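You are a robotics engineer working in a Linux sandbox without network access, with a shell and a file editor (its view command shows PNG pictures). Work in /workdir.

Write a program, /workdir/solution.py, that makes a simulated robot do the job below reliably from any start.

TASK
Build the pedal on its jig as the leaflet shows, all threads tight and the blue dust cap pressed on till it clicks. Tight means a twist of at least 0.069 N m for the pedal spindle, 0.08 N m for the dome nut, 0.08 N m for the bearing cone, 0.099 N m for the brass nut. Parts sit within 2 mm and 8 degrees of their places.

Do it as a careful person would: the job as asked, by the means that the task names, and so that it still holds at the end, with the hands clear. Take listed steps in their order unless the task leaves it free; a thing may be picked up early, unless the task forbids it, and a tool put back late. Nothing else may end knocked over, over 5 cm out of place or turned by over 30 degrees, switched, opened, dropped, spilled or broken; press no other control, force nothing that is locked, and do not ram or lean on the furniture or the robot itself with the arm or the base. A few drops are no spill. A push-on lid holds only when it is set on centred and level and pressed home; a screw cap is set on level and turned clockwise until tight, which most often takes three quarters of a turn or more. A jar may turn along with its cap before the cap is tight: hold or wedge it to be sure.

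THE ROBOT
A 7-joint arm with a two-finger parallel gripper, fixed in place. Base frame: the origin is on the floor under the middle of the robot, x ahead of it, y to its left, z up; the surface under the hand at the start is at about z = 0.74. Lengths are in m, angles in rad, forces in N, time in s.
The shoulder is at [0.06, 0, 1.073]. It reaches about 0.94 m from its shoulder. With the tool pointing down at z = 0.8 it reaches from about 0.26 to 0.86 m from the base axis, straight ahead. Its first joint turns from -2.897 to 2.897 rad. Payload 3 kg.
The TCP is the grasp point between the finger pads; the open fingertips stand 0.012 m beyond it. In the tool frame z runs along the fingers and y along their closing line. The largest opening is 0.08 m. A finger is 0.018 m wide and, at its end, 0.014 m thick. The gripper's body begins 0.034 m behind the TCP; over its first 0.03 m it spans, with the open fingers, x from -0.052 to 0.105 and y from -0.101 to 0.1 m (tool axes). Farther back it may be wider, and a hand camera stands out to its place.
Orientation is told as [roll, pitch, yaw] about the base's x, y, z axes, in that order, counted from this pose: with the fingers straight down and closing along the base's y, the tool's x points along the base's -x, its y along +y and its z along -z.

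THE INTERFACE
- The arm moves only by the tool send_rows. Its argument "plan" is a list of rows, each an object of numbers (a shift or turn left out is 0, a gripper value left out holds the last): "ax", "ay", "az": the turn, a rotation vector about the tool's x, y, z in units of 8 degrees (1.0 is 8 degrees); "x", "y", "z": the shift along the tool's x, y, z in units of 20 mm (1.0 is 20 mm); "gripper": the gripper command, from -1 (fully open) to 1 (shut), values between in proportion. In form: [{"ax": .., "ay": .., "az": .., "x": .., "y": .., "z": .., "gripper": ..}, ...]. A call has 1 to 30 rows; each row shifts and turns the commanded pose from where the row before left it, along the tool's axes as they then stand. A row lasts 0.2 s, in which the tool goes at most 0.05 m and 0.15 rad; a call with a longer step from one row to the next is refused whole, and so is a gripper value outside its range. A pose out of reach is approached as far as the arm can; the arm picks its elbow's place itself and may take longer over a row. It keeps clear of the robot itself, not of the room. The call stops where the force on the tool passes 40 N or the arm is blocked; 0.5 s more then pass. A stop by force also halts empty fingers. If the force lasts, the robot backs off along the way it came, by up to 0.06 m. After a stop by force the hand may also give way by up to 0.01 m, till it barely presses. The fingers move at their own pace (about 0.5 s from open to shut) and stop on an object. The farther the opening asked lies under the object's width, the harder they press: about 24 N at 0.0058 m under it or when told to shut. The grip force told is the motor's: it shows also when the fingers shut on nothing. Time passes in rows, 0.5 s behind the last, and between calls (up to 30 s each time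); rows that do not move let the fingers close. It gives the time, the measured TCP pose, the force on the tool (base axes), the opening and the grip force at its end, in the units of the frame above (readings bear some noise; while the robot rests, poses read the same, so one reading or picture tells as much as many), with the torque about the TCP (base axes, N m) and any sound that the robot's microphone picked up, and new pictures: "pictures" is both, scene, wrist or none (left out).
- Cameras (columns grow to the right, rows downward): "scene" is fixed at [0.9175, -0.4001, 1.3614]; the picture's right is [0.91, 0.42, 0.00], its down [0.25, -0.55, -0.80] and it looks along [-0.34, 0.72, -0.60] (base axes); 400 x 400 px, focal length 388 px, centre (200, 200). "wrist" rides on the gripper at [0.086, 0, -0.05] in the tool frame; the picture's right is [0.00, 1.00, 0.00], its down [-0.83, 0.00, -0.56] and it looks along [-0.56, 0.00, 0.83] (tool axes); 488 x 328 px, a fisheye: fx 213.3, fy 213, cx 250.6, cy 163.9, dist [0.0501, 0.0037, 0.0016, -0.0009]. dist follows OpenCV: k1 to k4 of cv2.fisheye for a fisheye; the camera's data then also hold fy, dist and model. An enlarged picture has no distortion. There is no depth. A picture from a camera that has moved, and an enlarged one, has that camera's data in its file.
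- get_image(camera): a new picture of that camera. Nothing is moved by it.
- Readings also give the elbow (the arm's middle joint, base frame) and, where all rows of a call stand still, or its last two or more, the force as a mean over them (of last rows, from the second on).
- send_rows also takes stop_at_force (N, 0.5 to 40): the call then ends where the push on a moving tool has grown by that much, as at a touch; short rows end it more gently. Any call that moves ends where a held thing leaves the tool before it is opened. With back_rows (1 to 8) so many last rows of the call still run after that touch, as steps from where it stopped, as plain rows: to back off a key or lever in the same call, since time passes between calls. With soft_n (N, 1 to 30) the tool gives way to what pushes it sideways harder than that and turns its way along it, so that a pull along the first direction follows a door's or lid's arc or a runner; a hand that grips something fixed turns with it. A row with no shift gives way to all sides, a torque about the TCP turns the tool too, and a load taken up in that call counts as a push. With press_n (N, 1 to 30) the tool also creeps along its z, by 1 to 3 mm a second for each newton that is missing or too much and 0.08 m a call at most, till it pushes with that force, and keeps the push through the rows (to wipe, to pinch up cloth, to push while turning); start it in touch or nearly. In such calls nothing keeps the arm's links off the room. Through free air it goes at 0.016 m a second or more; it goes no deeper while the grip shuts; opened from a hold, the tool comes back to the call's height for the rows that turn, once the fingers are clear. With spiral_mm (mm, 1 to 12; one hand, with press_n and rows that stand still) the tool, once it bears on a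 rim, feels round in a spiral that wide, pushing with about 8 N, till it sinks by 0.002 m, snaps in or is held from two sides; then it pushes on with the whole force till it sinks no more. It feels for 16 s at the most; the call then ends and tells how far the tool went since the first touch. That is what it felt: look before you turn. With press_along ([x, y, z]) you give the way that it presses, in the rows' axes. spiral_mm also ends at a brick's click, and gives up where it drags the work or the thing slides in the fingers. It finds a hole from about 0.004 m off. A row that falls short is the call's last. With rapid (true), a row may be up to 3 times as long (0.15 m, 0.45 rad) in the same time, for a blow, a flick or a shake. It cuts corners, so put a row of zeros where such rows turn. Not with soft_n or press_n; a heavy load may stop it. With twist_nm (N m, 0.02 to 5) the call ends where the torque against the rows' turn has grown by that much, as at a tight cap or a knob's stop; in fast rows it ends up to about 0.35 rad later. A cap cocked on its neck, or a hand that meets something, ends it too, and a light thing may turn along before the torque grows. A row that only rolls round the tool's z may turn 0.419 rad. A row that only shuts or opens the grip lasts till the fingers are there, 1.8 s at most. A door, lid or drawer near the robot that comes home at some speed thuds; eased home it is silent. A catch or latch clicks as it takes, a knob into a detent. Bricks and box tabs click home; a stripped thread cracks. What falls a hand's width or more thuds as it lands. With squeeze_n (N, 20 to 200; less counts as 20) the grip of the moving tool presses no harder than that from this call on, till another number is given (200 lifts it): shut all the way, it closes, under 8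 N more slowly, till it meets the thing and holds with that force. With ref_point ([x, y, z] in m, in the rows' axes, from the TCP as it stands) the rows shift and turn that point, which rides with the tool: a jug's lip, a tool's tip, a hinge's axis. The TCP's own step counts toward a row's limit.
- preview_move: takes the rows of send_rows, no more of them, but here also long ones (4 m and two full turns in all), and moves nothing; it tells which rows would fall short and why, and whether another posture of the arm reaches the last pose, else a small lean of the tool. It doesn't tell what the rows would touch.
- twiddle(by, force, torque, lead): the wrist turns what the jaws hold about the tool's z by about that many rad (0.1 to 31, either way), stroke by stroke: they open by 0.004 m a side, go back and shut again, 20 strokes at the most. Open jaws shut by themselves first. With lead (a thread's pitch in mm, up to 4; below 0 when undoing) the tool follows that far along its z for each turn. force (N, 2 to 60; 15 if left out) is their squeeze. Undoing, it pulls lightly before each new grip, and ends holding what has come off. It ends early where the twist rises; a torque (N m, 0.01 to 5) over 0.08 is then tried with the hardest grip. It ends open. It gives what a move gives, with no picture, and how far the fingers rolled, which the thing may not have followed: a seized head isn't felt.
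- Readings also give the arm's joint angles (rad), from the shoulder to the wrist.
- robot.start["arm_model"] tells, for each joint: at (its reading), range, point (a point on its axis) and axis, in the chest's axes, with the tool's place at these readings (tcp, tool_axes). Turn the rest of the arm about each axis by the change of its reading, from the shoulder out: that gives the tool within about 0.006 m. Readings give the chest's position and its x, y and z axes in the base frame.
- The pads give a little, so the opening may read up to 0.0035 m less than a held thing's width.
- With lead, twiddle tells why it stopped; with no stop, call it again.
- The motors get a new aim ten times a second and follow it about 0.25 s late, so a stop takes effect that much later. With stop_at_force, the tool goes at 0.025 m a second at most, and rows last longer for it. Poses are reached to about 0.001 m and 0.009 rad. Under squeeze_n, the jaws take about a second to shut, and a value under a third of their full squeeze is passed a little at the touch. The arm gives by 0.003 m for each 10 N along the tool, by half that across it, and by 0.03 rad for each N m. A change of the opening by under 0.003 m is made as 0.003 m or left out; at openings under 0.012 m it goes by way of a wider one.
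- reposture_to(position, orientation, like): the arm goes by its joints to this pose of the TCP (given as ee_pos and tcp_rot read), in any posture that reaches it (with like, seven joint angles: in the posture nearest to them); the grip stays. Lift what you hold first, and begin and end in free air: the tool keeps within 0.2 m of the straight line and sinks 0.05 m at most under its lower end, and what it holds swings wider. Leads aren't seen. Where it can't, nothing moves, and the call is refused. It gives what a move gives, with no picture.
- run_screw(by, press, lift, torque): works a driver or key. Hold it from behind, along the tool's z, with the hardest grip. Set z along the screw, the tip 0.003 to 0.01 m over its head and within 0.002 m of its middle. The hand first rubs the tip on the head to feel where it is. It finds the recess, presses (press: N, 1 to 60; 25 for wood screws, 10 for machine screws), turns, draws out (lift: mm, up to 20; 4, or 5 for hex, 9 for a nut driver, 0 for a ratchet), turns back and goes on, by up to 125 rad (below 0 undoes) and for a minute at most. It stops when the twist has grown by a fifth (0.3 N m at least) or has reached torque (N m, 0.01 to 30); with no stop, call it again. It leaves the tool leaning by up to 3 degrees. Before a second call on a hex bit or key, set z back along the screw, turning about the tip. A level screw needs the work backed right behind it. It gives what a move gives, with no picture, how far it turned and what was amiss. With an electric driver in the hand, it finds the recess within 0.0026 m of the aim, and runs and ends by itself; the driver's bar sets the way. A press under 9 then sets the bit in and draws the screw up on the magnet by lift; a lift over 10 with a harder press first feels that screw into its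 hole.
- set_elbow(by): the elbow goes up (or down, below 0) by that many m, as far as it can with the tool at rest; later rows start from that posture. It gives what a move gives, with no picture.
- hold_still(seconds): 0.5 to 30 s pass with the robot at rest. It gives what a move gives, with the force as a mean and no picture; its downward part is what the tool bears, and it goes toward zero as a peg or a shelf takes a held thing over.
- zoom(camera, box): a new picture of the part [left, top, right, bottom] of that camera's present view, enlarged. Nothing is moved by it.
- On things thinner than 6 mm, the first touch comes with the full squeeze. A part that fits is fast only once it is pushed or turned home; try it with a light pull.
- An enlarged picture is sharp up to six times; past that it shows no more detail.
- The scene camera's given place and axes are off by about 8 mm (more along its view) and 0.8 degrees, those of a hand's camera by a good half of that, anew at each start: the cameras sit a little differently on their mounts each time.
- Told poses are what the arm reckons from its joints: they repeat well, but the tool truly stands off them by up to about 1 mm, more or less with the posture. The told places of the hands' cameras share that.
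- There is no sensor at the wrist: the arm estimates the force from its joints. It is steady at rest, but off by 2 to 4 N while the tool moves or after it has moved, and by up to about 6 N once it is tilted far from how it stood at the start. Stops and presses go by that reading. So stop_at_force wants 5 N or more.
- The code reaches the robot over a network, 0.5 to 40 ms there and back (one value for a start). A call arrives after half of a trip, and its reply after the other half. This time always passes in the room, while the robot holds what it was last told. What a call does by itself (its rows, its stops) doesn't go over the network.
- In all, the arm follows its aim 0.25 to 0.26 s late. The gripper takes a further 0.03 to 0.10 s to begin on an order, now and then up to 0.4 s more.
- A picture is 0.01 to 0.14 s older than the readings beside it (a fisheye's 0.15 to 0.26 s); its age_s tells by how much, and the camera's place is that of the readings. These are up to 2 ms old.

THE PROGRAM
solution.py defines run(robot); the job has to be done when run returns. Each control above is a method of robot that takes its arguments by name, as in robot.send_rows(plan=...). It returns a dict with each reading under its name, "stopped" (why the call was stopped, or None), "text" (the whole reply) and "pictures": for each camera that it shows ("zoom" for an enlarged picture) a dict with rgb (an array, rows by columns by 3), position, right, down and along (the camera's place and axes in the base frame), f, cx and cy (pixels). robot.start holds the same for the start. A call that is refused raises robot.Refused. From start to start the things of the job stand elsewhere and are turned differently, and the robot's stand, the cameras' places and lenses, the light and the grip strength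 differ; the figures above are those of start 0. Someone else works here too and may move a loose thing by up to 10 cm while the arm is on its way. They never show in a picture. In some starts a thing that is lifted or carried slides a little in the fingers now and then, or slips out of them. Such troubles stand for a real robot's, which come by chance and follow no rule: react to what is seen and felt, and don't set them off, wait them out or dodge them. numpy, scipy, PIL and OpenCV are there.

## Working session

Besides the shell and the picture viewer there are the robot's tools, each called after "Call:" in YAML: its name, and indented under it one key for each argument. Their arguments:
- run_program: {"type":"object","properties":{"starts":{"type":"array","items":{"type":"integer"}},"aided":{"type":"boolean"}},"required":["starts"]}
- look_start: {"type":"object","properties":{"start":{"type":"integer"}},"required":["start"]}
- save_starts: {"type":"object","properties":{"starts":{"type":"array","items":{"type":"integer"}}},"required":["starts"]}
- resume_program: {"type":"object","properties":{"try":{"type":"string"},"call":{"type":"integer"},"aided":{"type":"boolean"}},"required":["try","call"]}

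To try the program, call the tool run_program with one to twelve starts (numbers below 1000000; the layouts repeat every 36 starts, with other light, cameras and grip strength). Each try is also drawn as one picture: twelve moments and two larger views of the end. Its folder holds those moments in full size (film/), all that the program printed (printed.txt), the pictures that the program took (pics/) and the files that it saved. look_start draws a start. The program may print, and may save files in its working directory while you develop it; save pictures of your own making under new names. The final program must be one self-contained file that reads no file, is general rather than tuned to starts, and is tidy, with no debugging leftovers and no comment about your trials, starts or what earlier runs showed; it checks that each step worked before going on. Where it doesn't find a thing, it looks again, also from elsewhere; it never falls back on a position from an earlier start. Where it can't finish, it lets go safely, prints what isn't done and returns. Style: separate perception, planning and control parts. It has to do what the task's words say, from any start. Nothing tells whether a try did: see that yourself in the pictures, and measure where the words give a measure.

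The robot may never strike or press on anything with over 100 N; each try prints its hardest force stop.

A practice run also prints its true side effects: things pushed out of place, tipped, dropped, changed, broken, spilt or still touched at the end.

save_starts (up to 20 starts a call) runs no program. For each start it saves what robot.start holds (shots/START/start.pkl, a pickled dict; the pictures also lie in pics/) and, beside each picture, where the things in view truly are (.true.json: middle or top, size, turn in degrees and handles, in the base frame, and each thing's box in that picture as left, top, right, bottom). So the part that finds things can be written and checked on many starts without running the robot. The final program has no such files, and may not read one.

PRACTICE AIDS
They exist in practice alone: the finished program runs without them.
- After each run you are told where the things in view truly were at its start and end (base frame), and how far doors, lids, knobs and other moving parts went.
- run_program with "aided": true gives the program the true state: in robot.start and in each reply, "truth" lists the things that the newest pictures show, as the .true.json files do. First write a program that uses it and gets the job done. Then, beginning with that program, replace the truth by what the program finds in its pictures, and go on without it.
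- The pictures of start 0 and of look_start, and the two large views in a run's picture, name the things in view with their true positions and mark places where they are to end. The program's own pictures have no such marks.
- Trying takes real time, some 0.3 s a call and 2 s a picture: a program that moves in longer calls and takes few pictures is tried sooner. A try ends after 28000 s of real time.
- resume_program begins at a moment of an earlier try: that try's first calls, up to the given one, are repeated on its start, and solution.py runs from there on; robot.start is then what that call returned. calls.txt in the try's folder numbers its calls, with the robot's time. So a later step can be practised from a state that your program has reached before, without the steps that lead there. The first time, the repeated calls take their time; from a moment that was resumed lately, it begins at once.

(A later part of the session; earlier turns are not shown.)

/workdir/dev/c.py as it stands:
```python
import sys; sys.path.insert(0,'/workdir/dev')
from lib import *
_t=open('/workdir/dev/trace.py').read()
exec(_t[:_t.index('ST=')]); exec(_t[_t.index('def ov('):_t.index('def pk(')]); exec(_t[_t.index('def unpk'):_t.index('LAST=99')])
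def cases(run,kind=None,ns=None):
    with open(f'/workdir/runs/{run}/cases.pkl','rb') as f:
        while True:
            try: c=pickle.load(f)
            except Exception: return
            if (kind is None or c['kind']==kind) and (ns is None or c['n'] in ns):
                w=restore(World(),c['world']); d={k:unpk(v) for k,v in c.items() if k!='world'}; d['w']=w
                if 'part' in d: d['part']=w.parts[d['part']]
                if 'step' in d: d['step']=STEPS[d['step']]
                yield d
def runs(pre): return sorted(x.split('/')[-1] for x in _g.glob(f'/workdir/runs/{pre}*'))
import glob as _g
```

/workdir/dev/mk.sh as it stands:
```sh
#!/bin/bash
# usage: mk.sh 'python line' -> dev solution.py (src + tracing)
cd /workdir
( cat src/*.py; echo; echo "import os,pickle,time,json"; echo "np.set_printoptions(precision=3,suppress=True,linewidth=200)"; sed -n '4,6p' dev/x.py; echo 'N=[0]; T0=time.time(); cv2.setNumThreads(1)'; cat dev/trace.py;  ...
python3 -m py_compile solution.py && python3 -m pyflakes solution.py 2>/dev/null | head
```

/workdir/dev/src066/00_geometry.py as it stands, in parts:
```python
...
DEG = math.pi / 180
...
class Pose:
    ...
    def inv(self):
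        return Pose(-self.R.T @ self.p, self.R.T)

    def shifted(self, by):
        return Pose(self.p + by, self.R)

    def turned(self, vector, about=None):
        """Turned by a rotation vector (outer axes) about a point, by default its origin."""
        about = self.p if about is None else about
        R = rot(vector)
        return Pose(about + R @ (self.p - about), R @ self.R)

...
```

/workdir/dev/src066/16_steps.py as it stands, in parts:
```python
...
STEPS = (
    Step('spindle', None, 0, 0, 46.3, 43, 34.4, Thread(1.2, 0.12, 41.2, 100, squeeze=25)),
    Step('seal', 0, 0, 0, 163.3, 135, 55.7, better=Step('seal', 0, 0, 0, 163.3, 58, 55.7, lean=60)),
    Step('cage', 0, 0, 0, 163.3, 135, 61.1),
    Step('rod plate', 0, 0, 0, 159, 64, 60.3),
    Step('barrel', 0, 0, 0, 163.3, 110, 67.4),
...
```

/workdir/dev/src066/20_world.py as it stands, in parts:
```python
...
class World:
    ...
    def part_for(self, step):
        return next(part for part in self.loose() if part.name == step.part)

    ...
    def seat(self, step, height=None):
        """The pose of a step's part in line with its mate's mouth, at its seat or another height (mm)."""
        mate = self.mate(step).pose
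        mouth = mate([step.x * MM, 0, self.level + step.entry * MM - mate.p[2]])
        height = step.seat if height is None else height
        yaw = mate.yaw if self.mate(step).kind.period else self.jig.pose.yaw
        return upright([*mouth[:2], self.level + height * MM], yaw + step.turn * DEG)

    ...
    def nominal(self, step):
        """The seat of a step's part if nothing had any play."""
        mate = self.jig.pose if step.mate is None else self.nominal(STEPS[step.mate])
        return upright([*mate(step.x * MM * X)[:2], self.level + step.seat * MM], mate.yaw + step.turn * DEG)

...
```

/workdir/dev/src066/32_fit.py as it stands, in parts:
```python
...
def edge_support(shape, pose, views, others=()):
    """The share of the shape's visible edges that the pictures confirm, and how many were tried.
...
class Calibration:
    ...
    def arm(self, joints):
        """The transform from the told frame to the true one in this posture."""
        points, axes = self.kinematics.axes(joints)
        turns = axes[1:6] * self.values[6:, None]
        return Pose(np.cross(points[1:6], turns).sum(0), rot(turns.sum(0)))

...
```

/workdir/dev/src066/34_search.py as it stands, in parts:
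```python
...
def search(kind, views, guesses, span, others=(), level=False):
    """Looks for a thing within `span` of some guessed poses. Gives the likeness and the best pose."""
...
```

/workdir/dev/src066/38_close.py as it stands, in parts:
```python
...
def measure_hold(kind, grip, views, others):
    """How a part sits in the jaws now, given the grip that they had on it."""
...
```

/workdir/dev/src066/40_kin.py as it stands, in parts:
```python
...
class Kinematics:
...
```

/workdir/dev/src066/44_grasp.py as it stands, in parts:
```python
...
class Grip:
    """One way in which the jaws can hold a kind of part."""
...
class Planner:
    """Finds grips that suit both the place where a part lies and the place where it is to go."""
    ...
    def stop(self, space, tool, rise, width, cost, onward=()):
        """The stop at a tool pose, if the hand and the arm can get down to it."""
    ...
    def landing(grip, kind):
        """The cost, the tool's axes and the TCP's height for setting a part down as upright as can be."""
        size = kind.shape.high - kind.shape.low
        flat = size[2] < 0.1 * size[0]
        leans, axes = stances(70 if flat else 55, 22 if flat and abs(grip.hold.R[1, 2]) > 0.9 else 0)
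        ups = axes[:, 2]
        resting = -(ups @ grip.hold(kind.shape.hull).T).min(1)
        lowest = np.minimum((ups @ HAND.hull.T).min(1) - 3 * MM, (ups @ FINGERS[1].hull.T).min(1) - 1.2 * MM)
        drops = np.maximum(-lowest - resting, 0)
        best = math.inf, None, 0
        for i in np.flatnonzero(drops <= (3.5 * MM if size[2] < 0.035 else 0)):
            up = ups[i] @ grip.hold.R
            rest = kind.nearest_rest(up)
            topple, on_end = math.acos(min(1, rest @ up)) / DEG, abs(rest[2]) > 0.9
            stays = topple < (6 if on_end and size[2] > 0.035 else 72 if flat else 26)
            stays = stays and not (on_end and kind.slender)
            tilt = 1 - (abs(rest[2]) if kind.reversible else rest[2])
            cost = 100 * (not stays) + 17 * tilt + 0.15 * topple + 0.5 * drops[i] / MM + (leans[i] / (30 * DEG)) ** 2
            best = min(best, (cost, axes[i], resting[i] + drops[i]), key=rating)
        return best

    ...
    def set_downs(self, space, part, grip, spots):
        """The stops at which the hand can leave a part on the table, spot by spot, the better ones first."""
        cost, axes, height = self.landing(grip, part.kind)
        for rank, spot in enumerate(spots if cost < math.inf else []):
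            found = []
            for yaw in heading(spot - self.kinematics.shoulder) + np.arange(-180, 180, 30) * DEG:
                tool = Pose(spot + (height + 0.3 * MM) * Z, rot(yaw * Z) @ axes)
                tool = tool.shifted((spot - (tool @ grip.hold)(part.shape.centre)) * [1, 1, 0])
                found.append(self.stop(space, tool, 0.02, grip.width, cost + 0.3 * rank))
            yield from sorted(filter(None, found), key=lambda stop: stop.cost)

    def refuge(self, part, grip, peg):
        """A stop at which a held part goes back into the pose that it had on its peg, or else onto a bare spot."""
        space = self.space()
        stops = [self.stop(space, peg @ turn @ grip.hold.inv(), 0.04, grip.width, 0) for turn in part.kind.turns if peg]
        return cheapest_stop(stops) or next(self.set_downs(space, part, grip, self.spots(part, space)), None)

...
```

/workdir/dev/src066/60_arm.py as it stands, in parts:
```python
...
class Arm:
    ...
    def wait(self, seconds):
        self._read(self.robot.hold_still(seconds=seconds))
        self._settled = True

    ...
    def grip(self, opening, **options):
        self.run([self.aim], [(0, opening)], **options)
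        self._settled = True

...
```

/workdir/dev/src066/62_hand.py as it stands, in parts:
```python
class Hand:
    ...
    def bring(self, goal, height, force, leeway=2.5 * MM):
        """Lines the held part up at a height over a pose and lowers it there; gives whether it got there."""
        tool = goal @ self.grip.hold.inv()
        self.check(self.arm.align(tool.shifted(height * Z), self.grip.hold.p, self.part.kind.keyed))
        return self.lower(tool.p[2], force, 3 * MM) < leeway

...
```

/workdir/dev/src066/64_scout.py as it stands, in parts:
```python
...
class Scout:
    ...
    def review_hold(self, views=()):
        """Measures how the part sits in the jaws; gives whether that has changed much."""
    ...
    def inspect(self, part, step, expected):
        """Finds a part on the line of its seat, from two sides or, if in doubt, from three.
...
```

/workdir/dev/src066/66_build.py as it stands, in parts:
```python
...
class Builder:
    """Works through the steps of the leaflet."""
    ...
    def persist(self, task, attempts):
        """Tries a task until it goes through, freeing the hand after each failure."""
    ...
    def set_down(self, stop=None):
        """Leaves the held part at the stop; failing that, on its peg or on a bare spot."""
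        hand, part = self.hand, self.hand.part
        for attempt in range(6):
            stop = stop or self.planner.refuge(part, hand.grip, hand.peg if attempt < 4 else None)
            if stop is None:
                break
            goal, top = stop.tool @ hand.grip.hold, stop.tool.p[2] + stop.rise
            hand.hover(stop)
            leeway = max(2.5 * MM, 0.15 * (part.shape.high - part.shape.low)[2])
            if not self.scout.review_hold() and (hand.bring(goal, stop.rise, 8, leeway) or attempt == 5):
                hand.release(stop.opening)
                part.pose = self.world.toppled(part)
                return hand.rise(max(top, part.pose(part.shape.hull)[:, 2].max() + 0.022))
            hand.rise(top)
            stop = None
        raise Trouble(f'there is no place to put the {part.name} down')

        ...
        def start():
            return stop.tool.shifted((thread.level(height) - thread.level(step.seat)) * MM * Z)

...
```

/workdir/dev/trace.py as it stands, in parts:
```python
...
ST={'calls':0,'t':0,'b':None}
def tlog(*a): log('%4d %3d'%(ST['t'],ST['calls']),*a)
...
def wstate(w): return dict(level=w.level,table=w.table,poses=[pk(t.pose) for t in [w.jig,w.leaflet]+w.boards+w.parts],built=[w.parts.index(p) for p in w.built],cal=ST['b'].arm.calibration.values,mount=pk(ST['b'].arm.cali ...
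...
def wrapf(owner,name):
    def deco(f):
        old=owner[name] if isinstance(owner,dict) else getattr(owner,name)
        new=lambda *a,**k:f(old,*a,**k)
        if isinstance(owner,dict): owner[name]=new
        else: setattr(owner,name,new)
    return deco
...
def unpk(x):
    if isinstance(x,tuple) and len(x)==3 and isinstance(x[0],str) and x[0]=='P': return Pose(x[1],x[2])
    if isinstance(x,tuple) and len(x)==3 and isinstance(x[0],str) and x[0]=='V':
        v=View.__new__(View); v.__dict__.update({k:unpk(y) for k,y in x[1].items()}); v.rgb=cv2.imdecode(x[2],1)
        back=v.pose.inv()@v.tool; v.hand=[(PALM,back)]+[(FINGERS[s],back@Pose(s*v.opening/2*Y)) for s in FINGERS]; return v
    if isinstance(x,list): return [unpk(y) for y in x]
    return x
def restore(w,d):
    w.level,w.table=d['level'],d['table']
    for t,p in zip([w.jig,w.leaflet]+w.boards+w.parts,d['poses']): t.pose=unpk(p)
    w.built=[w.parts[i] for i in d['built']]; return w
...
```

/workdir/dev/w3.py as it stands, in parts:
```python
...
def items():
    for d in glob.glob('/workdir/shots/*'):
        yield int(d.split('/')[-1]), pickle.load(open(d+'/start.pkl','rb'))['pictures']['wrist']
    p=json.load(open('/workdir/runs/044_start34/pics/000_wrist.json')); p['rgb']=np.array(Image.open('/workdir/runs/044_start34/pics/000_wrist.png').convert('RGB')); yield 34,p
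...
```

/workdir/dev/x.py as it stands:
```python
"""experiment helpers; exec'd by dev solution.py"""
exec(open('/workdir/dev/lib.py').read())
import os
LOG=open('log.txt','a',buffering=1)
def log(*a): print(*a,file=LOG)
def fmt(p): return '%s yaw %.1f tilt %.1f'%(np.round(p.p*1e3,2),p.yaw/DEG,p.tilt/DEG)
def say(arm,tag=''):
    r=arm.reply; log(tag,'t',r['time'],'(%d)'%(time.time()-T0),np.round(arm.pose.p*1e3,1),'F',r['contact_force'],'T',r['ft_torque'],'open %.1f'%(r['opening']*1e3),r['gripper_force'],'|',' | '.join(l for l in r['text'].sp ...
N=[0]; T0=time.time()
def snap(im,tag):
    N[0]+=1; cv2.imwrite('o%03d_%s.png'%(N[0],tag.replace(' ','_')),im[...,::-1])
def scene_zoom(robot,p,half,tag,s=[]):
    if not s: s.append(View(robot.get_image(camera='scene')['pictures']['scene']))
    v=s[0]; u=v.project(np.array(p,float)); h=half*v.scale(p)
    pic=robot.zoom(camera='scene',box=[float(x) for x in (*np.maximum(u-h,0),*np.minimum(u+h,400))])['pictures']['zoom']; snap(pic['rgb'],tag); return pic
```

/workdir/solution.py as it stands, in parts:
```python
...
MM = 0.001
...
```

```bash
cd /workdir && tail -n 12 runs/062_start726/solution.py | cut -c1-250; echo; tail -n 4 runs/061_start726/solution.py | cut -c1-250; ls shots | tr '\n' ' ' | cut -c1-600; python3 - <<'E'
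p='src/44_grasp.py'; s=open(p).read()
old='''        for i in np.flatnonzero(drops <= (3.5 * MM if size[2] < 0.035 else 0)):
'''
new='''        for i in np.flatnonzero(drops <= max(harmless, drops.min())):
'''
assert old in s; s=s.replace(old,new)
old='''        drops = np.maximum(-lowest - resting, 0)
'''
new='''        drops, harmless = np.maximum(-lowest - resting, 0), 3.5 * MM if size[2] < 0.035 else 0
'''
assert old in s; s=s.replace(old,new)
old='''            stays = stays and not (on_end and kind.slender)
'''
new='''            stays = stays and not (on_end and kind.slender) and drops[i] <= harmless
'''
assert old in s; s=s.replace(old,new)
old='''enumerate(spots if cost < math.inf else []):'''
new='''enumerate(spots):'''
assert old in s; s=s.replace(old,new)
open('/tmp/44_new.py','w').write(s)
E
```

```text
    try: old(Spy(robot))
    except SystemExit: pass
    except Exception:
        import traceback; log(traceback.format_exc()); print('CRASH')
    import resource; tlog('END real %d cpu %d rss %d'%(time.time()-T0,time.process_time(),resource.getrusage(0).ru_maxrss/1000))
LAST=0
@wrapf(Scout,"first_survey")
def _(old,s):
    old(s); w=s.world; b=w.boards[1]
    nut=min((p for p in w.parts if p.name=="dome nut"),key=lambda p:np.linalg.norm(p.centre-b.pose.p))
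    b.pose=b.pose.shifted(-2.5*MM*b.pose.R[:,0]*np.sign(b.pose.inv()(nut.centre)[0])); tlog("BOARD ERROR ADDED")


def run(robot):
    print(robot.start['text'][:900])
    robot.get_image(camera='wrist')
    robot.zoom(camera='wrist', box=[150, 130, 350, 300])
0 1 10 1000 1001 1002 1003 1004 1005 1006 1007 1008 1009 1010 1011 1012 1013 1014 1015 1016 1017 1018 1019 1020 1021 1022 1023 1024 1025 1026 1027 1028 1029 1030 1031 1032 1033 1034 1035 1036 1037 1038 1039 1040 1041 1042 1043 1044 1045 1046 1047 1048 1049 1050 1051 1052 1053 1054 1055 1056 1057 1058 1059 1060 1061 1062 1063 1064 1065 1066 1067 1068 1069 1070 1071 1072 1073 1074 1075 1076 1077 1078 1079 11 12 13 14 15 16 17 18 19 2 20 24 25 3 4 5 53 56 6 61 7 8 9 
```

Call:
save_starts:
  starts: [796]

```text
shots/796: start.pkl, pics/000_scene.true.json, pics/000_wrist.true.json
```

```bash
cd /workdir && dev/mk.sh 'LAST=0'
```

```text
(no output)
```

Call:
resume_program:
  try: "066_start796"
  call: 154

```text
start 796: the program ran to its end; ended at 489 s after 155 calls; force stops 0; side effects: none; picture: runs/068_start796/film.png
truly, at the start (base frame, m): red seal ring middle [0.324, 0.487, 0.766], turned -54.0 degrees; ball cage middle [0.359, 0.438, 0.764], turned -54.0 degrees; ball cage middle [0.394, 0.39, 0.764], turned -54.0 degrees; rod plate middle [0.581, 0.458, 0.792], turned 132.0 degrees; pedal barrel middle [0.525, 0.509, 0.785], turned -54.0 degrees; rubber block middle [0.493, 0.249, 0.775], turned -96.0 degrees; amber reflector middle [0.693, 0.28, 0.779], turned -45.0 degrees; rubber block middle [0.573, 0.317, 0.775], turned -158.0 degrees; amber reflector middle [0.734, 0.239, 0.779], turned -45.0 degrees; cup plate middle [0.401, 0.469, 0.767], turned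 -54.0 degrees; cone washer middle [0.691, 0.196, 0.763], turned -45.0 degrees; pedal spindle middle [0.476, 0.578, 0.816], turned -54.0 degrees; bearing cone middle [0.65, 0.237, 0.766], turned -45.0 degrees; brass nut middle [0.732, 0.155, 0.763], turned -45.0 degrees; blue dust cap middle [0.647, 0.471, 0.754], turned -2.0 degrees; folded yellow t-shirt middle [0.23, 0.718, 0.771], turned -44.0 degrees
truly, at the end (base frame, m): red seal ring middle [0.324, 0.487, 0.766], turned -54.0 degrees; ball cage middle [0.359, 0.438, 0.764], turned -54.0 degrees; ball cage middle [0.394, 0.39, 0.764], turned -54.0 degrees; rod plate middle [0.581, 0.458, 0.792], turned 132.0 degrees; pedal barrel middle [0.525, 0.509, 0.785], turned -54.0 degrees; rubber block middle [0.493, 0.249, 0.775], turned -96.0 degrees; amber reflector middle [0.692, 0.279, 0.779], turned -43.0 degrees; rubber block middle [0.573, 0.317, 0.775], turned -158.0 degrees; amber reflector middle [0.733, 0.239, 0.779], turned -45.0 degrees; cup plate middle [0.401, 0.469, 0.767], turned -54.0 degrees; cone washer middle [0.691, 0.196, 0.763], turned -45.0 degrees; pedal spindle middle [0.476, 0.578, 0.816], turned -54.0 degrees; dome nut middle [0.342, 0.597, 0.746], turned 95.0 degrees; dome nut middle [0.482, 0.345, 0.746], turned 69.0 degrees; bearing cone middle [0.65, 0.237, 0.766], turned -45.0 degrees; brass nut middle [0.732, 0.155, 0.763], turned -45.0 degrees
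```

```bash
cd /workdir && cut -c1-200 runs/068_start796/log.txt | grep -v align
```

```text
 288  56 cal 6 s0.68 [611.8  385.05 739.98] yaw -45.0 tilt 0.0 [ 2.8  3.2 -7.9 -1.2  6.8 -6.3  0.4  0.3  0.4  0.   0.1]
 288  56 survey #1 49.4s rod plate (-70.4 29.4 9.1 y177.4 t4.2); cap (-36.2 86.3 -0.9 y45.0 t2.0); block (22.5 -71.6 -1.1 y-114.0 t0.8); block (10.1 -177.8 -1.2 y-51.3 t0.6); dome nut (-61.1 -119.4 11
 288  56 awkward ['dome nut', 'dome nut']
 323  59  look #2 dome nut s0.81 flat (-60.0 -119.7 0.1 y83.7 t0.2) moved 1.4 0.4s
 323  59  plan transfer dome nut c0.4 w11 pad[0 8] pick f173 l0 o21 > f169 l0 z0 o21 0.5s
 332  64  conf #3 s0.82 alone 0.79/191 flat (-59.9 -119.6 0.3 y-95.8 t0.2) d [ 0.2 -0.   0.2]
 339  70  took o10.2/11.0 F31 off [0.2 0.  0.7]
 345  73  hold #4 s0.76 d [ 0.05 -0.    0.03] [-0.1 -0.2  0.2] o10.2
 349  76  release (-340.1 -40.3 0.2 y-100.4 t0.2)
 354  81  look #5 dome nut s0.85 flat (-339.9 -40.4 0.1 y-100.2 t0.2) moved 0.3 0.4s
 361  84  look #6 dome nut s0.84 flat (10.1 69.0 5.6 y163.2 t90.0) moved 2.4 0.5s
 361  84  plan transfer dome nut c36.5 w12 pad[-5  8] pick f98 l-15 o39 > f145 l-15 z6 o22 10.1s
 383  90  conf #7 s0.75 alone 0.81/168 flat (9.9 68.7 6.2 y67.2 t90.1) d [-0.3 -0.   0.6]
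 390  96  took o13.6/12.0 F31 off [ 0.5  0.  -0.7]
 396  99  hold #8 s0.37 d [-0.27 -0.11 -0.39] [ 0.1  0.3 -0.2] o13.6
 400 102  release (-76.6 -174.7 6.4 y-74.2 t89.8)
 407 107  look #9 dome nut s0.82 flat (-79.5 -174.8 5.6 y106.0 t90.1) moved 1.3 0.4s
 407 107  plan transfer dome nut c26.8 w12 pad[0 8] pick f-12 l0 o22 > f83 l0 z6 o22 2.3s
 407 107 awkward ['dome nut']
 421 110  look #10 dome nut s0.83 flat (-79.5 -174.6 5.6 y73.3 t90.1) moved 0.2 0.5s
 421 110  plan transfer dome nut c26.9 w12 pad[0 8] pick f-12 l0 o22 > f83 l0 z6 o22 2.5s
 430 113  conf #11 s0.78 alone 0.78/163 flat (-79.7 -174.4 5.8 y167.3 t90.0) d [-0.   0.3  0.3]
 439 121  took o12.4/12.0 F32 off [-0.3  0.  -0. ]
 444 124  hold #12 s0.78 d [0.13 0.1  0.13] [-0.3 -0.6  0.3] o12.4
 448 127  release (-65.9 -119.3 6.1 y-96.1 t90.2)
 456 132  look #13 dome nut s0.82 flat (-65.7 -119.6 5.6 y-95.9 t90.0) moved 0.3 0.4s
 456 132  plan transfer dome nut c14.1 w13 pad[ 0 10] pick f174 l20 o23 > f173 l-45 z4 o21 0.6s
 465 138  conf #14 s0.72 alone 0.55/203 flat (-65.8 -119.5 5.7 y123.0 t89.9) d [0.  0.1 0.2]
 472 144  took o11.6/12.7 F31 off [0.2 0.  0.2]
 477 147  hold #15 s0.83 d [-0.25  0.01 -0.56] [-0.3  0.5  0.2] o11.6
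 481 150  release (-62.0 -120.2 4.1 y173.7 t25.0)
 489 155  look #16 dome nut s0.79 flat (-63.0 -120.8 0.0 y53.8 t0.2) moved 0.8 0.4s
 489 155 awkward []
 489 155 END real 449 cpu 115 rss 294
```

```bash
cd /workdir/dev && cat > k3.py <<'E'
from r1 import *
import json
c=next(cases('068_start796','hold',[8])); v=copy.copy(c['views'][0]); w=c['w']; part=c['part']; kind=part.kind
j=json.load(open('/workdir/runs/066_start796/pics/205_zoom.json'))
v.rgb=np.ascontiguousarray(cv2.imread('/workdir/runs/066_start796/pics/205_zoom.png')[...,::-1]); print(v.f,v.c,j['f'],j['cx'],j['cy'])
v.f=np.array([j['f']]*2,float); v.c=np.array([j['cx'],j['cy']],float)
st=pickle.load(open('/workdir/shots/796/start.pkl','rb')); pl=Planner(w,Kinematics(st))
for dx in (0,4.5,9):
  for roll in (0,20,40):
    h0=c['hold'].shifted(dx*MM*X); h0=h0.turned(roll*DEG*Y,h0(c['contact']))
    g=Grip(h0,c['contact'],c['width']); h=measure_hold(kind,g,[v],[])
    g2=Grip(h,h.inv()(h0(g.contact)),g.width)
    print(dx,roll,np.round(h0(g.contact)*1e3,1),'->',np.round(h(g.contact)*1e3,1),'s%.2f'%edge_support(kind.shape,v.tool@h,[v],[])[0],'landing %.1f'%pl.landing(g2,kind)[0],'refuge',pl.refuge(part,g2,None) is not None)
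E
timeout 300 python3 k3.py
```

```text
[1587.4 1587.4] [ 316.7 -341.5] 1611.3 316.4 -346.6
0 0 [-4.   0.   7.8] -> [ 7.1  0.1 -2.7] s0.49 landing inf refuge False
0 20 [-4.   0.   7.8] -> [ 6.6  0.1 -2.7] s0.54 landing inf refuge False
0 40 [-4.   0.   7.8] -> [ 5.7  0.1 -2.3] s0.53 landing inf refuge False
4.5 0 [0.5 0.  7.8] -> [6.6 0.1 0.9] s0.43 landing inf refuge False
4.5 20 [0.5 0.  7.8] -> [7.4 0.1 0.4] s0.42 landing inf refuge False
4.5 40 [0.5 0.  7.8] -> [ 7.1  0.1 -0.2] s0.46 landing inf refuge False
9 0 [5.  0.  7.8] -> [ 7.8  0.1 -2.8] s0.51 landing inf refuge False
9 20 [5.  0.  7.8] -> [ 7.8  0.1 -1.9] s0.47 landing inf refuge False
9 40 [5.  0.  7.8] -> [ 7.4  0.1 -0.2] s0.45 landing inf refuge False
```

```bash
cd /workdir && cp /tmp/44_new.py src/44_grasp.py && python3 - <<'E'
p='src/66_build.py'; s=open(p).read()
old='''            leeway = max(2.5 * MM, 0.15 * (part.shape.high - part.shape.low)[2])
            if not self.scout.review_hold() and (hand.bring(goal, stop.rise, 8, leeway) or attempt == 5):
'''
new='''            leeway, last = max(2.5 * MM, 0.15 * (part.shape.high - part.shape.low)[2]), attempt == 5
            if (last or not self.scout.review_hold()) and (hand.bring(goal, stop.rise, 8, leeway) or last):
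'''
assert old in s; open(p,'w').write(s.replace(old,new))
E
diff dev/src066/44_grasp.py src/44_grasp.py; cd dev; sed -i "s/'refuge',pl.refuge(part,g2,None) is not None)/'refuge',(lambda r:r and 'lean %.0f z%.1f'%(lean_of(r.tool)\/DEG,w.height(r.tool)))(pl.refuge(part,g2,None)))/" k3.py; timeout 300 python3 k3.py; grep -n "^FAINT\|^LIKELY\|LIKELY, " ../src/*.py | head -3; cat ../runs/05[2-6]*/log.txt ../runs/04*/log.txt 2>/dev/null | grep " hold #" | python3 -c "
import sys,re
n=0
for l in sys.stdin:
    m=re.search(r's([\d.]+) d \[([^\]]*)\] \[([^\]]*)\]',l)
    if not m: continue
    n+=1; s=float(m[1]); d=[float(x) for x in m[2].split()]
    if d[2]<-2.5 or (s<0.6 and max(map(abs,d))>1.5): print(l.strip()[:100])
print(n)"
```

```text
354c354
<         drops = np.maximum(-lowest - resting, 0)
---
>         drops, harmless = np.maximum(-lowest - resting, 0), 3.5 * MM if size[2] < 0.035 else 0
356c356
<         for i in np.flatnonzero(drops <= (3.5 * MM if size[2] < 0.035 else 0)):
---
>         for i in np.flatnonzero(drops <= max(harmless, drops.min())):
361c361
<             stays = stays and not (on_end and kind.slender)
---
>             stays = stays and not (on_end and kind.slender) and drops[i] <= harmless
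394c394
<         for rank, spot in enumerate(spots if cost < math.inf else []):
---
>         for rank, spot in enumerate(spots):
[1587.4 1587.4] [ 316.7 -341.5] 1611.3 316.4 -346.6
0 0 [-4.   0.   7.8] -> [ 7.1  0.1 -2.7] s0.49 landing 124.2 refuge lean 25 z15.9
0 20 [-4.   0.   7.8] -> [ 6.6  0.1 -2.7] s0.54 landing 125.3 refuge lean 25 z15.9
0 40 [-4.   0.   7.8] -> [ 5.7  0.1 -2.3] s0.53 landing 125.4 refuge lean 0 z13.5
4.5 0 [0.5 0.  7.8] -> [6.6 0.1 0.9] s0.43 landing 124.5 refuge lean 25 z15.9
4.5 20 [0.5 0.  7.8] -> [7.4 0.1 0.4] s0.42 landing 124.2 refuge lean 25 z15.9
4.5 40 [0.5 0.  7.8] -> [ 7.1  0.1 -0.2] s0.46 landing 124.5 refuge lean 0 z13.5
9 0 [5.  0.  7.8] -> [ 7.8  0.1 -2.8] s0.51 landing 123.4 refuge lean 25 z15.9
9 20 [5.  0.  7.8] -> [ 7.8  0.1 -1.9] s0.47 landing 124.1 refuge lean 25 z15.9
9 40 [5.  0.  7.8] -> [ 7.4  0.1 -0.2] s0.45 landing 125.2 refuge lean 25 z15.9
../src/34_search.py:4:FAINT, LIKELY, SURE, CLEAR, CERTAIN = 0.18, 0.3, 0.42, 0.52, 0.64
434 259  hold #25 s0.79 d [-4.94 -0.01 -4.52] [-0.1 31.5  0.1] o24.0
316 206  hold #15 s0.22 d [-5.   0.  -9.1] [ 0.2 26.7 -0.2] o24.0
319 210  hold #16 s0.21 d [14.51 -0.04 15.2 ] [-0.2  1.7  0.1] o24.0
431 301  hold #28 s0.49 d [-14.35  -0.03   9.88] [ 0.3 -7.2  0. ] o22.0
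794 458  hold #63 s0.92 d [ 4.09  0.13 -3.55] [ 0.3  1.3 -0. ] o14.8
239 158  hold #14 s0.57 d [ 1.35 -0.01  5.79] [ 0.1  1.3 -0.2] o27.6
246 164  hold #15 s0.57 d [ 1.37  0.02 -3.1 ] [-0.1 -1.6  0.2] o27.6
186 141  hold #15 s0.84 d [ 1.03 -0.01 -2.75] [0.  0.5 0.2] o10.4
240 177  hold #21 s0.83 d [ 1.59  0.01 -2.69] [0.  0.7 0. ] o10.3
135  95  hold #5 s0.58 d [ 3.98 -0.05  1.  ] [ 0.5  0.2 -1.3] o25.0
1181
```

```bash
cd /workdir; cat > dev/t50.txt <<'E'
LAST=0
@wrapf(G,'measure_hold')
def _(old,kind,grip,views,others):
    h=old(kind,grip,views,others)
    if abs(grip.width-0.012)<1e-5 and ST.get('bad',0)<2:
        ST['bad']=ST.get('bad',0)+1; tlog('HOLD ERROR ADDED')
        return h.shifted(np.array([11,0,-10.5])*MM) if ST['bad']==1 else grip.hold
    return h
E
dev/mk.sh "$(cat dev/t50.txt)"
```

```text
(no output)
```

Call:
resume_program:
  try: "066_start796"
  call: 154

```text
start 796: the program ran to its end; ended at 531 s after 180 calls; force stops 0; side effects: none; picture: runs/069_start796/film.png
truly, at the start (base frame, m): red seal ring middle [0.324, 0.487, 0.766], turned -54.0 degrees; ball cage middle [0.359, 0.438, 0.764], turned -54.0 degrees; ball cage middle [0.394, 0.39, 0.764], turned -54.0 degrees; rod plate middle [0.581, 0.458, 0.792], turned 132.0 degrees; pedal barrel middle [0.525, 0.509, 0.785], turned -54.0 degrees; rubber block middle [0.493, 0.249, 0.775], turned -96.0 degrees; amber reflector middle [0.693, 0.28, 0.779], turned -45.0 degrees; rubber block middle [0.573, 0.317, 0.775], turned -158.0 degrees; amber reflector middle [0.734, 0.239, 0.779], turned -45.0 degrees; cup plate middle [0.401, 0.469, 0.767], turned -54.0 degrees; cone washer middle [0.691, 0.196, 0.763], turned -45.0 degrees; pedal spindle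 middle [0.476, 0.578, 0.816], turned -54.0 degrees; bearing cone middle [0.65, 0.237, 0.766], turned -45.0 degrees; brass nut middle [0.732, 0.155, 0.763], turned -45.0 degrees; blue dust cap middle [0.647, 0.471, 0.754], turned -2.0 degrees; folded yellow t-shirt middle [0.23, 0.718, 0.771], turned -44.0 degrees
truly, at the end (base frame, m): red seal ring middle [0.324, 0.487, 0.766], turned -54.0 degrees; ball cage middle [0.359, 0.438, 0.764], turned -54.0 degrees; ball cage middle [0.394, 0.39, 0.764], turned -54.0 degrees; rod plate middle [0.581, 0.458, 0.792], turned 132.0 degrees; pedal barrel middle [0.525, 0.509, 0.785], turned -54.0 degrees; rubber block middle [0.493, 0.249, 0.775], turned -96.0 degrees; amber reflector middle [0.692, 0.279, 0.779], turned -43.0 degrees; rubber block middle [0.573, 0.317, 0.775], turned -158.0 degrees; amber reflector middle [0.733, 0.239, 0.779], turned -45.0 degrees; cup plate middle [0.401, 0.469, 0.767], turned -54.0 degrees; cone washer middle [0.691, 0.196, 0.763], turned -45.0 degrees; pedal spindle middle [0.476, 0.578, 0.816], turned -54.0 degrees; dome nut middle [0.342, 0.597, 0.746], turned 95.0 degrees; dome nut middle [0.482, 0.346, 0.746], turned 9.0 degrees; bearing cone middle [0.65, 0.237, 0.766], turned -45.0 degrees; brass nut middle [0.732, 0.155, 0.763], turned -45.0 degrees
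```

```bash
cd /workdir && cut -c1-150 runs/069_start796/log.txt | grep -v align | tail -n +11 | head -24; cat > dev/t51.txt <<'E'
def build(s):
    s.persist(s.scout.first_survey,4)
    pickle.dump(dict(calls=ST['calls'],world=wstate(s.world),start={k:v for k,v in ST['start'].items() if k in('arm_model','pictures')}),open('/workdir/dev/state764.pkl','wb'))
    raise SystemExit
Builder.build=build
E
dev/mk.sh "$(cat dev/t51.txt)"
```

```text
 362  85  look #6 dome nut s0.85 flat (10.0 69.0 5.6 y-168.2 t90.0) moved 2.5 0.4s
 362  85  plan transfer dome nut c36.8 w12 pad[-5  8] pick f98 l-15 o39 > f145 l-15 z6 o22 8.9s
 384  91  conf #7 s0.76 alone 0.74/169 flat (10.0 68.8 6.2 y83.0 t90.1) d [-0.2 -0.1  0.6]
 392  99  took o13.6/12.0 F31 off [-0.1  0.   0.5]
 398 102  hold #8 s0.34 d [-0.13 -0.09 -0.19] [ 0.  -0.2 -0.1] o13.6
 398 102 HOLD ERROR ADDED
 404 106  hold #9 s0.65 d [-11.83  -0.1   -2.01] [  0.4 -14.7  -0.1] o13.6
 404 106 HOLD ERROR ADDED
 411 112  release (-59.6 -114.1 14.8 y173.9 t90.1)
 422 118  look #10 dome nut s0.37 flat (-70.5 -122.7 0.0 y102.0 t0.0) moved 12.6 0.7s
 427 121  look #11 dome nut s0.79 flat (-73.5 -110.8 6.1 y-138.1 t90.0) moved 15.1 1.2s
 433 124  look #12 dome nut s0.80 flat (-73.3 -110.6 5.9 y-68.5 t90.0) moved 14.9 1.6s
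 433 124  plan transfer dome nut c26.7 w12 pad[0 8] pick f6 l0 o22 > f83 l0 z6 o22 2.0s
 433 124 awkward ['dome nut']
 453 127  look #13 dome nut s0.82 flat (-73.1 -110.3 5.6 y-110.9 t90.1) moved 0.5 0.5s
 453 127  plan transfer dome nut c26.7 w12 pad[0 8] pick f6 l0 o22 > f83 l0 z6 o22 1.7s
 464 132  conf #14 s0.85 alone 0.84/165 flat (-73.5 -110.3 5.7 y156.6 t90.0) d [-0.2  0.3  0.1]
 471 138  took o12.4/12.0 F31 off [-0.2  0.  -0.2]
 476 141  hold #15 s0.79 d [ 0.01  0.11 -0.03] [-0.8 -0.4  0.3] o12.4
 483 147  release (-65.9 -119.3 5.9 y64.3 t90.1)
 495 154  look #16 dome nut s0.82 flat (-66.0 -119.2 5.6 y24.8 t90.1) moved 0.2 0.4s
 495 154  plan transfer dome nut c14.1 w13 pad[ 0 10] pick f174 l20 o23 > f173 l-45 z4 o21 0.6s
 501 157  conf #17 s0.79 alone 0.71/202 flat (-65.8 -119.2 5.7 y43.6 t90.0) d [ 0.1 -0.2  0.2]
 511 166  took o11.5/12.7 F31 off [-0.4  0.   0.1]
```

Call:
resume_program:
  try: "065_start764"
  call: 1

```text
start 764: the program ran to its end; ended at 44 s after 56 calls; force stops 0; side effects: none; picture: runs/070_start764/film.png
truly, at the start (base frame, m): red seal ring middle [0.411, 0.363, 0.766], turned -49.0 degrees; ball cage middle [0.45, 0.318, 0.764], turned -49.0 degrees; ball cage middle [0.489, 0.272, 0.764], turned -49.0 degrees; rod plate middle [0.607, 0.224, 0.75], turned 116.0 degrees; pedal barrel middle [0.609, 0.403, 0.785], turned -49.0 degrees; rubber block middle [0.644, 0.091, 0.775], turned 67.0 degrees; amber reflector middle [0.827, 0.175, 0.779], turned -43.0 degrees; rubber block middle [0.64, 0.174, 0.775], turned 63.0 degrees; amber reflector middle [0.87, 0.136, 0.779], turned -43.0 degrees; cup plate middle [0.489, 0.352, 0.767], turned -49.0 degrees; cone washer middle [0.829, 0.092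, 0.763], turned -43.0 degrees; pedal spindle middle [0.554, 0.467, 0.816], turned -49.0 degrees; bearing cone middle [0.786, 0.132, 0.766], turned -43.0 degrees; brass nut middle [0.871, 0.053, 0.763], turned -43.0 degrees; blue dust cap middle [0.696, 0.16, 0.754], turned -90.0 degrees; folded yellow t-shirt middle [0.336, 0.612, 0.771], turned -44.0 degrees
truly, at the end (base frame, m): red seal ring middle [0.411, 0.363, 0.766], turned -49.0 degrees; ball cage middle [0.45, 0.318, 0.764], turned -49.0 degrees; ball cage middle [0.489, 0.272, 0.764], turned -49.0 degrees; rod plate middle [0.607, 0.224, 0.75], turned 116.0 degrees; pedal barrel middle [0.609, 0.403, 0.785], turned -49.0 degrees; rubber block middle [0.644, 0.091, 0.775], turned 67.0 degrees; amber reflector middle [0.827, 0.175, 0.779], turned -43.0 degrees; rubber block middle [0.64, 0.174, 0.775], turned 63.0 degrees; amber reflector middle [0.87, 0.136, 0.779], turned -43.0 degrees; cup plate middle [0.489, 0.352, 0.767], turned -49.0 degrees; cone washer middle [0.829, 0.092, 0.763], turned -43.0 degrees; pedal spindle middle [0.554, 0.467, 0.816], turned -49.0 degrees; dome nut middle [0.741, 0.396, 0.746], turned 114.0 degrees; dome nut middle [0.809, 0.288, 0.746], turned -11.0 degrees; bearing cone middle [0.786, 0.132, 0.766], turned -43.0 degrees; brass nut middle [0.871, 0.053, 0.763], turned -43.0 degrees
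```

```bash
cd /workdir && cat > dev/t52.txt <<'E'
def build(s):
    d=pickle.load(open('/workdir/dev/state764.pkl','rb')); w=s.world
    restore(w,d['world']); s.arm.calibration.values=d['world']['cal']; s.arm.calibration.mount=unpk(d['world']['mount']); s.arm.wait(0.5)
    for st in STEPS[:16]:
        p=w.part_for(st); p.pose=w.nominal(st); w.built.append(p)
    st=STEPS[16]; p=w.part_for(st); p.pose=w.seat(st,140.6)
    s.scout.inspect(p,st,140.6)
    s.persist(functools.partial(s.perform,st),8)
    for k in (5,6): s.persist(functools.partial(s.square,STEPS[k]),3)
Builder.build=build
E
dev/mk.sh "$(cat dev/t52.txt)"
```

```text
(no output)
```

Call:
resume_program:
  try: "065_start764"
  call: 956

```text
start 764: the program ran to its end; ended at 1950 s after 70 calls; force stops 0; side effects: none; picture: runs/071_start764/film.png
truly, at the start (base frame, m): red seal ring middle [0.411, 0.363, 0.766], turned -49.0 degrees; ball cage middle [0.45, 0.318, 0.764], turned -49.0 degrees; ball cage middle [0.489, 0.272, 0.764], turned -49.0 degrees; rod plate middle [0.607, 0.224, 0.75], turned 116.0 degrees; pedal barrel middle [0.609, 0.403, 0.785], turned -49.0 degrees; rubber block middle [0.644, 0.091, 0.775], turned 67.0 degrees; amber reflector middle [0.827, 0.175, 0.779], turned -43.0 degrees; rubber block middle [0.64, 0.174, 0.775], turned 63.0 degrees; amber reflector middle [0.87, 0.136, 0.779], turned -43.0 degrees; cup plate middle [0.489, 0.352, 0.767], turned -49.0 degrees; cone washer middle [0.829, 0.092, 0.763], turned -43.0 degrees; pedal spindle middle [0.554, 0.467, 0.816], turned -49.0 degrees; bearing cone middle [0.786, 0.132, 0.766], turned -43.0 degrees; brass nut middle [0.871, 0.053, 0.763], turned -43.0 degrees; blue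 dust cap middle [0.696, 0.16, 0.754], turned -90.0 degrees; folded yellow t-shirt middle [0.336, 0.612, 0.771], turned -44.0 degrees
truly, at the end (base frame, m): rod plate middle [0.718, 0.28, 0.843], turned 135.0 degrees; pedal barrel middle [0.718, 0.28, 0.842], turned 25.0 degrees; rubber block middle [0.741, 0.257, 0.842], turned -45.0 degrees; amber reflector middle [0.748, 0.25, 0.846], turned -45.0 degrees; rubber block middle [0.694, 0.303, 0.842], turned 136.0 degrees; cup plate middle [0.718, 0.28, 0.88], turned -46.0 degrees; dome nut middle [0.697, 0.301, 0.886], turned -125.0 degrees; dome nut middle [0.739, 0.258, 0.886], turned 120.0 degrees; blue dust cap middle [0.718, 0.28, 0.894], turned -72.0 degrees; steel parts board middle [0.521, 0.379, 0.754], turned -49.0 degrees; pedal leaflet middle [0.886, 0.5, 0.873], turned -56.0 degrees; rubber parts board middle [0.856, 0.121, 0.753], turned -43.0 degrees
The pedal is built.
```

```bash
cd /workdir && cut -c1-150 runs/071_start764/log.txt; cat runs/05[2-6]*/log.txt runs/04[19]*/log.txt runs/039*/log.txt 2>/dev/null | grep -A14 "== STEP 16" | grep -A1 " release" | grep -v "^--" | sed 's/^ *[0-9]* *[0-9]* *//' | paste - - | cut -c1-130 | head -50
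```

```text
1855   8  line #1 cap s0.81 (-1.4 -0.7 141.6 y-0.7 t7.1) exp 140.6 0.8s
1855   8 == STEP 16 cap real 1773 cpu 3
1858  11  look #2 cap s0.78 FREE (-1.6 -0.7 141.9 y-0.7 t7.2) moved 0.4 0.4s
1863  14  look #3 cap s0.81 FREE (-1.5 -0.6 141.8 y-0.7 t7.2) moved 0.2 0.7s
1863  14  plan fitting cap c2.4 w31 pad[0 4] pick f44 l7 o41 > f29 l0 z139 o41 1.1s
1867  17  conf #4 s0.77 alone 0.77/174 FREE (-1.4 -0.6 141.7 y134.7 t7.2) d [ 0.1 -0.1 -0.1]
1869  19  align 2 [-0.1 -0.  -0.1] 0.4deg
1875  23  took o30.8/31.0 F18 off [ 0.   0.  -0.3]
1878  27  hold #5 s0.92 d [-0.11 -0.01  0.08] [-0.4 -0.2  0. ] o30.8
1878  27  seat #6 s0.00 (0.0 0.0 163.3 y-0.0 t0.0) was (0.0 0.0 163.3 y-0.0 t0.0)
1881  29  align 2 [ 0.1 -0.3 -0.1] 0.2deg
1884  30  lower short 2.7 [-1.3, -3.1, 4.0] [ 0.48  0.69 -0.1   1.49  0.07  0.97  0.63]
1884  30  release (-0.3 -0.2 142.7 y120.0 t0.2)
1894  38  line #7 cap s0.71 (0.9 0.6 140.2 y-0.0 t0.2) exp 142.7 0.6s
1899  41  line #8 cap s0.74 (0.7 0.6 140.3 y-0.0 t0.2) exp 142.7 0.7s
1903  44  align 2 [-0.1 -0.3 -1. ] 0.3deg
1908  45   * send_rows z180.6 F [-4.1, -2.0, 19.6] o0.0 heard: snap
1908  45  lower short 14.6 [-4.1, -2.0, 19.6] [ 0.23  0.68  0.22  1.48 -0.16  0.99 -1.08]
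1917  52  line #9 cap s0.86 (0.3 0.6 139.3 y0.0 t0.3) exp 139.5 0.5s
1925  55  align 2 [ 0.5  0.2 -0. ] 0.3deg
1930  57  square o26.0 [0.1, -0.8, -1.2] (42.1 0.7 128.8 y-0.2 t169.9)
1931  58  square o50.1 [0.0, -0.7, -1.2] (42.0 0.7 128.8 y-0.2 t169.9)
1939  64  align 4 [ 0.  -0.   0.2] 0.5deg
1943  66  square o26.3 [-0.3, -0.7, -1.5] (-41.8 0.2 127.8 y-0.2 t170.0)
1944  67  square o50.1 [-0.3, -0.7, -1.5] (-41.8 0.2 127.8 y-0.2 t170.0)
1950  70 END real 1858 cpu 12 rss 128
release (0.3 -0.2 140.5 y-90.3 t0.1)	line #142 cap s0.73 (0.2 -0.1 140.1 y0.1 t0.1) exp 140.5 0.6s
release (-0.8 0.3 140.6 y-90.1 t0.2)	line #125 cap s0.78 (-0.1 0.3 140.6 y-0.1 t0.1) exp 140.6 0.6s
release (-0.1 0.6 140.7 y-89.9 t0.3)	line #107 cap s0.84 (0.2 0.4 140.5 y-0.0 t0.1) exp 140.7 0.7s
release (0.7 -0.2 141.7 y-90.2 t0.1)	line #109 cap s0.85 (-0.1 0.1 140.6 y-0.0 t0.1) exp 141.7 0.7s
release (0.8 0.0 140.6 y-90.1 t0.3)	line #123 cap s0.71 (-0.1 0.3 140.6 y-0.0 t0.2) exp 140.6 0.7s
release (-0.1 0.8 140.7 y-90.2 t0.1)	line #117 cap s0.66 (0.5 0.7 140.4 y-0.0 t0.1) exp 140.7 0.7s
release (0.2 0.7 140.3 y-90.2 t0.2)	line #119 cap s0.62 (0.3 0.9 140.6 y-0.1 t0.1) exp 140.3 0.8s
release (-0.2 1.1 140.8 y-90.1 t0.2)	line #143 cap s0.78 (0.1 1.1 140.3 y-0.1 t0.2) exp 140.8 0.7s
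release (-0.3 0.4 140.6 y120.1 t0.0)	line #135 cap s0.81 (0.1 0.5 140.4 y0.0 t0.2) exp 140.6 0.7s
release (0.4 -0.1 140.6 y-90.1 t0.1)	line #128 cap s0.84 (0.4 0.3 140.3 y-0.0 t0.1) exp 140.6 0.7s
release (-0.2 -0.1 142.6 y120.2 t0.2)	line #122 cap s0.80 (0.7 0.7 140.6 y-0.0 t0.3) exp 142.6 0.7s
release (-0.2 0.5 140.6 y-90.0 t0.3)	line #133 cap s0.76 (-0.4 0.6 140.1 y-0.0 t0.1) exp 140.6 0.7s
release (0.4 0.7 140.8 y-90.3 t0.1)	line #121 cap s0.84 (0.2 0.3 140.7 y-0.1 t0.2) exp 140.8 0.8s
release (-0.2 0.1 140.8 y-90.1 t0.2)	line #125 cap s0.83 (0.0 0.2 140.5 y-0.1 t0.1) exp 140.8 0.5s
release (-0.3 0.6 140.6 y-89.8 t0.1)	line #116 cap s0.78 (-0.2 0.6 140.4 y-0.0 t0.0) exp 140.6 0.8s
release (0.3 0.8 140.6 y-89.9 t0.1)	line #118 cap s0.71 (0.3 0.9 140.3 y-0.0 t0.1) exp 140.6 0.9s
release (-0.0 0.4 140.5 y-90.2 t0.1)	line #120 cap s0.73 (0.1 0.5 140.5 y-0.0 t0.1) exp 140.5 1.0s
release (0.0 0.4 140.9 y-90.2 t0.1)	line #122 cap s0.80 (-0.2 0.4 140.6 y-0.1 t0.1) exp 140.9 0.9s
release (1.2 0.4 142.6 y-89.9 t0.1)	line #114 cap s0.80 (-0.2 0.5 140.5 y-0.1 t0.1) exp 142.6 0.8s
release (-0.2 0.2 140.5 y-90.3 t0.3)	line #119 cap s0.76 (0.0 0.2 140.5 y-0.2 t0.2) exp 140.5 0.9s
release (0.3 0.3 140.8 y-89.9 t0.2)	line #131 cap s0.71 (0.4 0.5 140.6 y-0.1 t0.1) exp 140.8 0.6s
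release (-0.4 0.9 140.4 y-89.8 t0.1)	line #120 cap s0.67 (-0.0 0.3 140.3 y-0.0 t0.1) exp 140.4 0.7s
release (0.4 0.2 140.6 y-89.8 t0.1)	line #112 cap s0.82 (0.1 0.1 140.5 y-0.0 t0.2) exp 140.6 0.6s
release (-0.4 0.2 140.7 y-90.0 t0.1)	line #111 cap s0.82 (0.1 0.7 140.6 y-0.0 t0.2) exp 140.7 0.7s
release (0.6 0.5 140.7 y-90.3 t0.1)	line #131 cap s0.72 (0.2 0.7 140.2 y-0.1 t0.1) exp 140.7 0.8s
release (0.1 0.5 140.7 y-90.1 t0.2)	line #148 cap s0.85 (0.1 0.6 140.4 y-0.0 t0.1) exp 140.7 0.8s
release (-0.1 -0.2 140.8 y-60.2 t0.2)	line #126 cap s0.83 (0.0 0.0 140.5 y-0.0 t0.1) exp 140.8 0.7s
release (0.8 0.2 140.7 y120.1 t0.2)	line #117 cap s0.82 (0.2 0.2 140.8 y-0.0 t0.2) exp 140.7 0.6s
release (-0.1 0.4 140.4 y-89.8 t0.1)	line #128 cap s0.73 (0.1 0.5 140.3 y-0.1 t0.2) exp 140.4 0.8s
release (-0.1 0.3 140.7 y-90.3 t0.1)	line #109 cap s0.67 (-0.2 0.2 140.5 y0.0 t0.1) exp 140.7 0.8s
release (-0.6 0.2 140.8 y-90.1 t0.3)	line #127 cap s0.81 (-0.4 0.8 140.4 y-0.0 t0.1) exp 140.8 0.8s
release (0.3 0.2 140.7 y-90.1 t0.1)	line #133 cap s0.88 (-0.1 0.2 140.6 y-0.1 t0.1) exp 140.7 0.7s
release (-0.2 0.4 141.0 y-90.0 t0.3)	line #151 cap s0.80 (0.4 0.6 140.8 y-0.0 t0.3) exp 141.0 0.7s
release (0.4 0.1 141.0 y-89.7 t0.1)	line #112 cap s0.79 (0.5 0.2 140.7 y-0.0 t0.1) exp 141.0 0.9s
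release (0.6 0.2 140.8 y-89.9 t0.3)	line #148 cap s0.86 (0.2 0.1 140.5 y-0.0 t0.1) exp 140.8 0.5s
release (0.2 0.3 140.5 y-90.2 t0.3)	line #133 cap s0.65 (0.4 0.5 140.5 y0.0 t0.1) exp 140.5 0.6s
release (-13.1 -141.0 19.9 y-87.4 t100.0)	look #161 cap s0.63 flat (4.3 -131.5 15.6 y117.3 t90.3) moved 13.3 0.4s
release (-0.7 -139.7 2.2 y-87.2 t5.1)	look #170 cap s0.91 flat (-1.4 -139.7 -0.1 y44.9 t0.1) moved 2.0 0.4s
release (0.0 0.7 140.7 y-90.2 t0.2)	line #126 cap s0.79 (-0.0 0.6 140.7 y-0.1 t0.1) exp 140.7 0.6s
release (0.2 0.7 140.7 y-90.0 t0.1)	line #128 cap s0.81 (0.2 0.7 140.7 y-0.0 t0.1) exp 140.7 0.6s
release (0.1 -0.2 140.7 y-89.9 t0.1)	line #129 cap s0.80 (-0.5 0.0 140.6 y-0.1 t0.5) exp 140.7 0.8s
release (0.4 0.7 141.0 y-90.5 t0.1)	line #121 cap s0.64 (0.4 1.0 140.6 y-0.0 t0.1) exp 141.0 0.6s
release (0.2 -0.0 143.6 y-90.2 t0.4)	line #121 cap s0.81 (0.2 1.0 140.6 y0.0 t0.1) exp 143.6 0.8s
```

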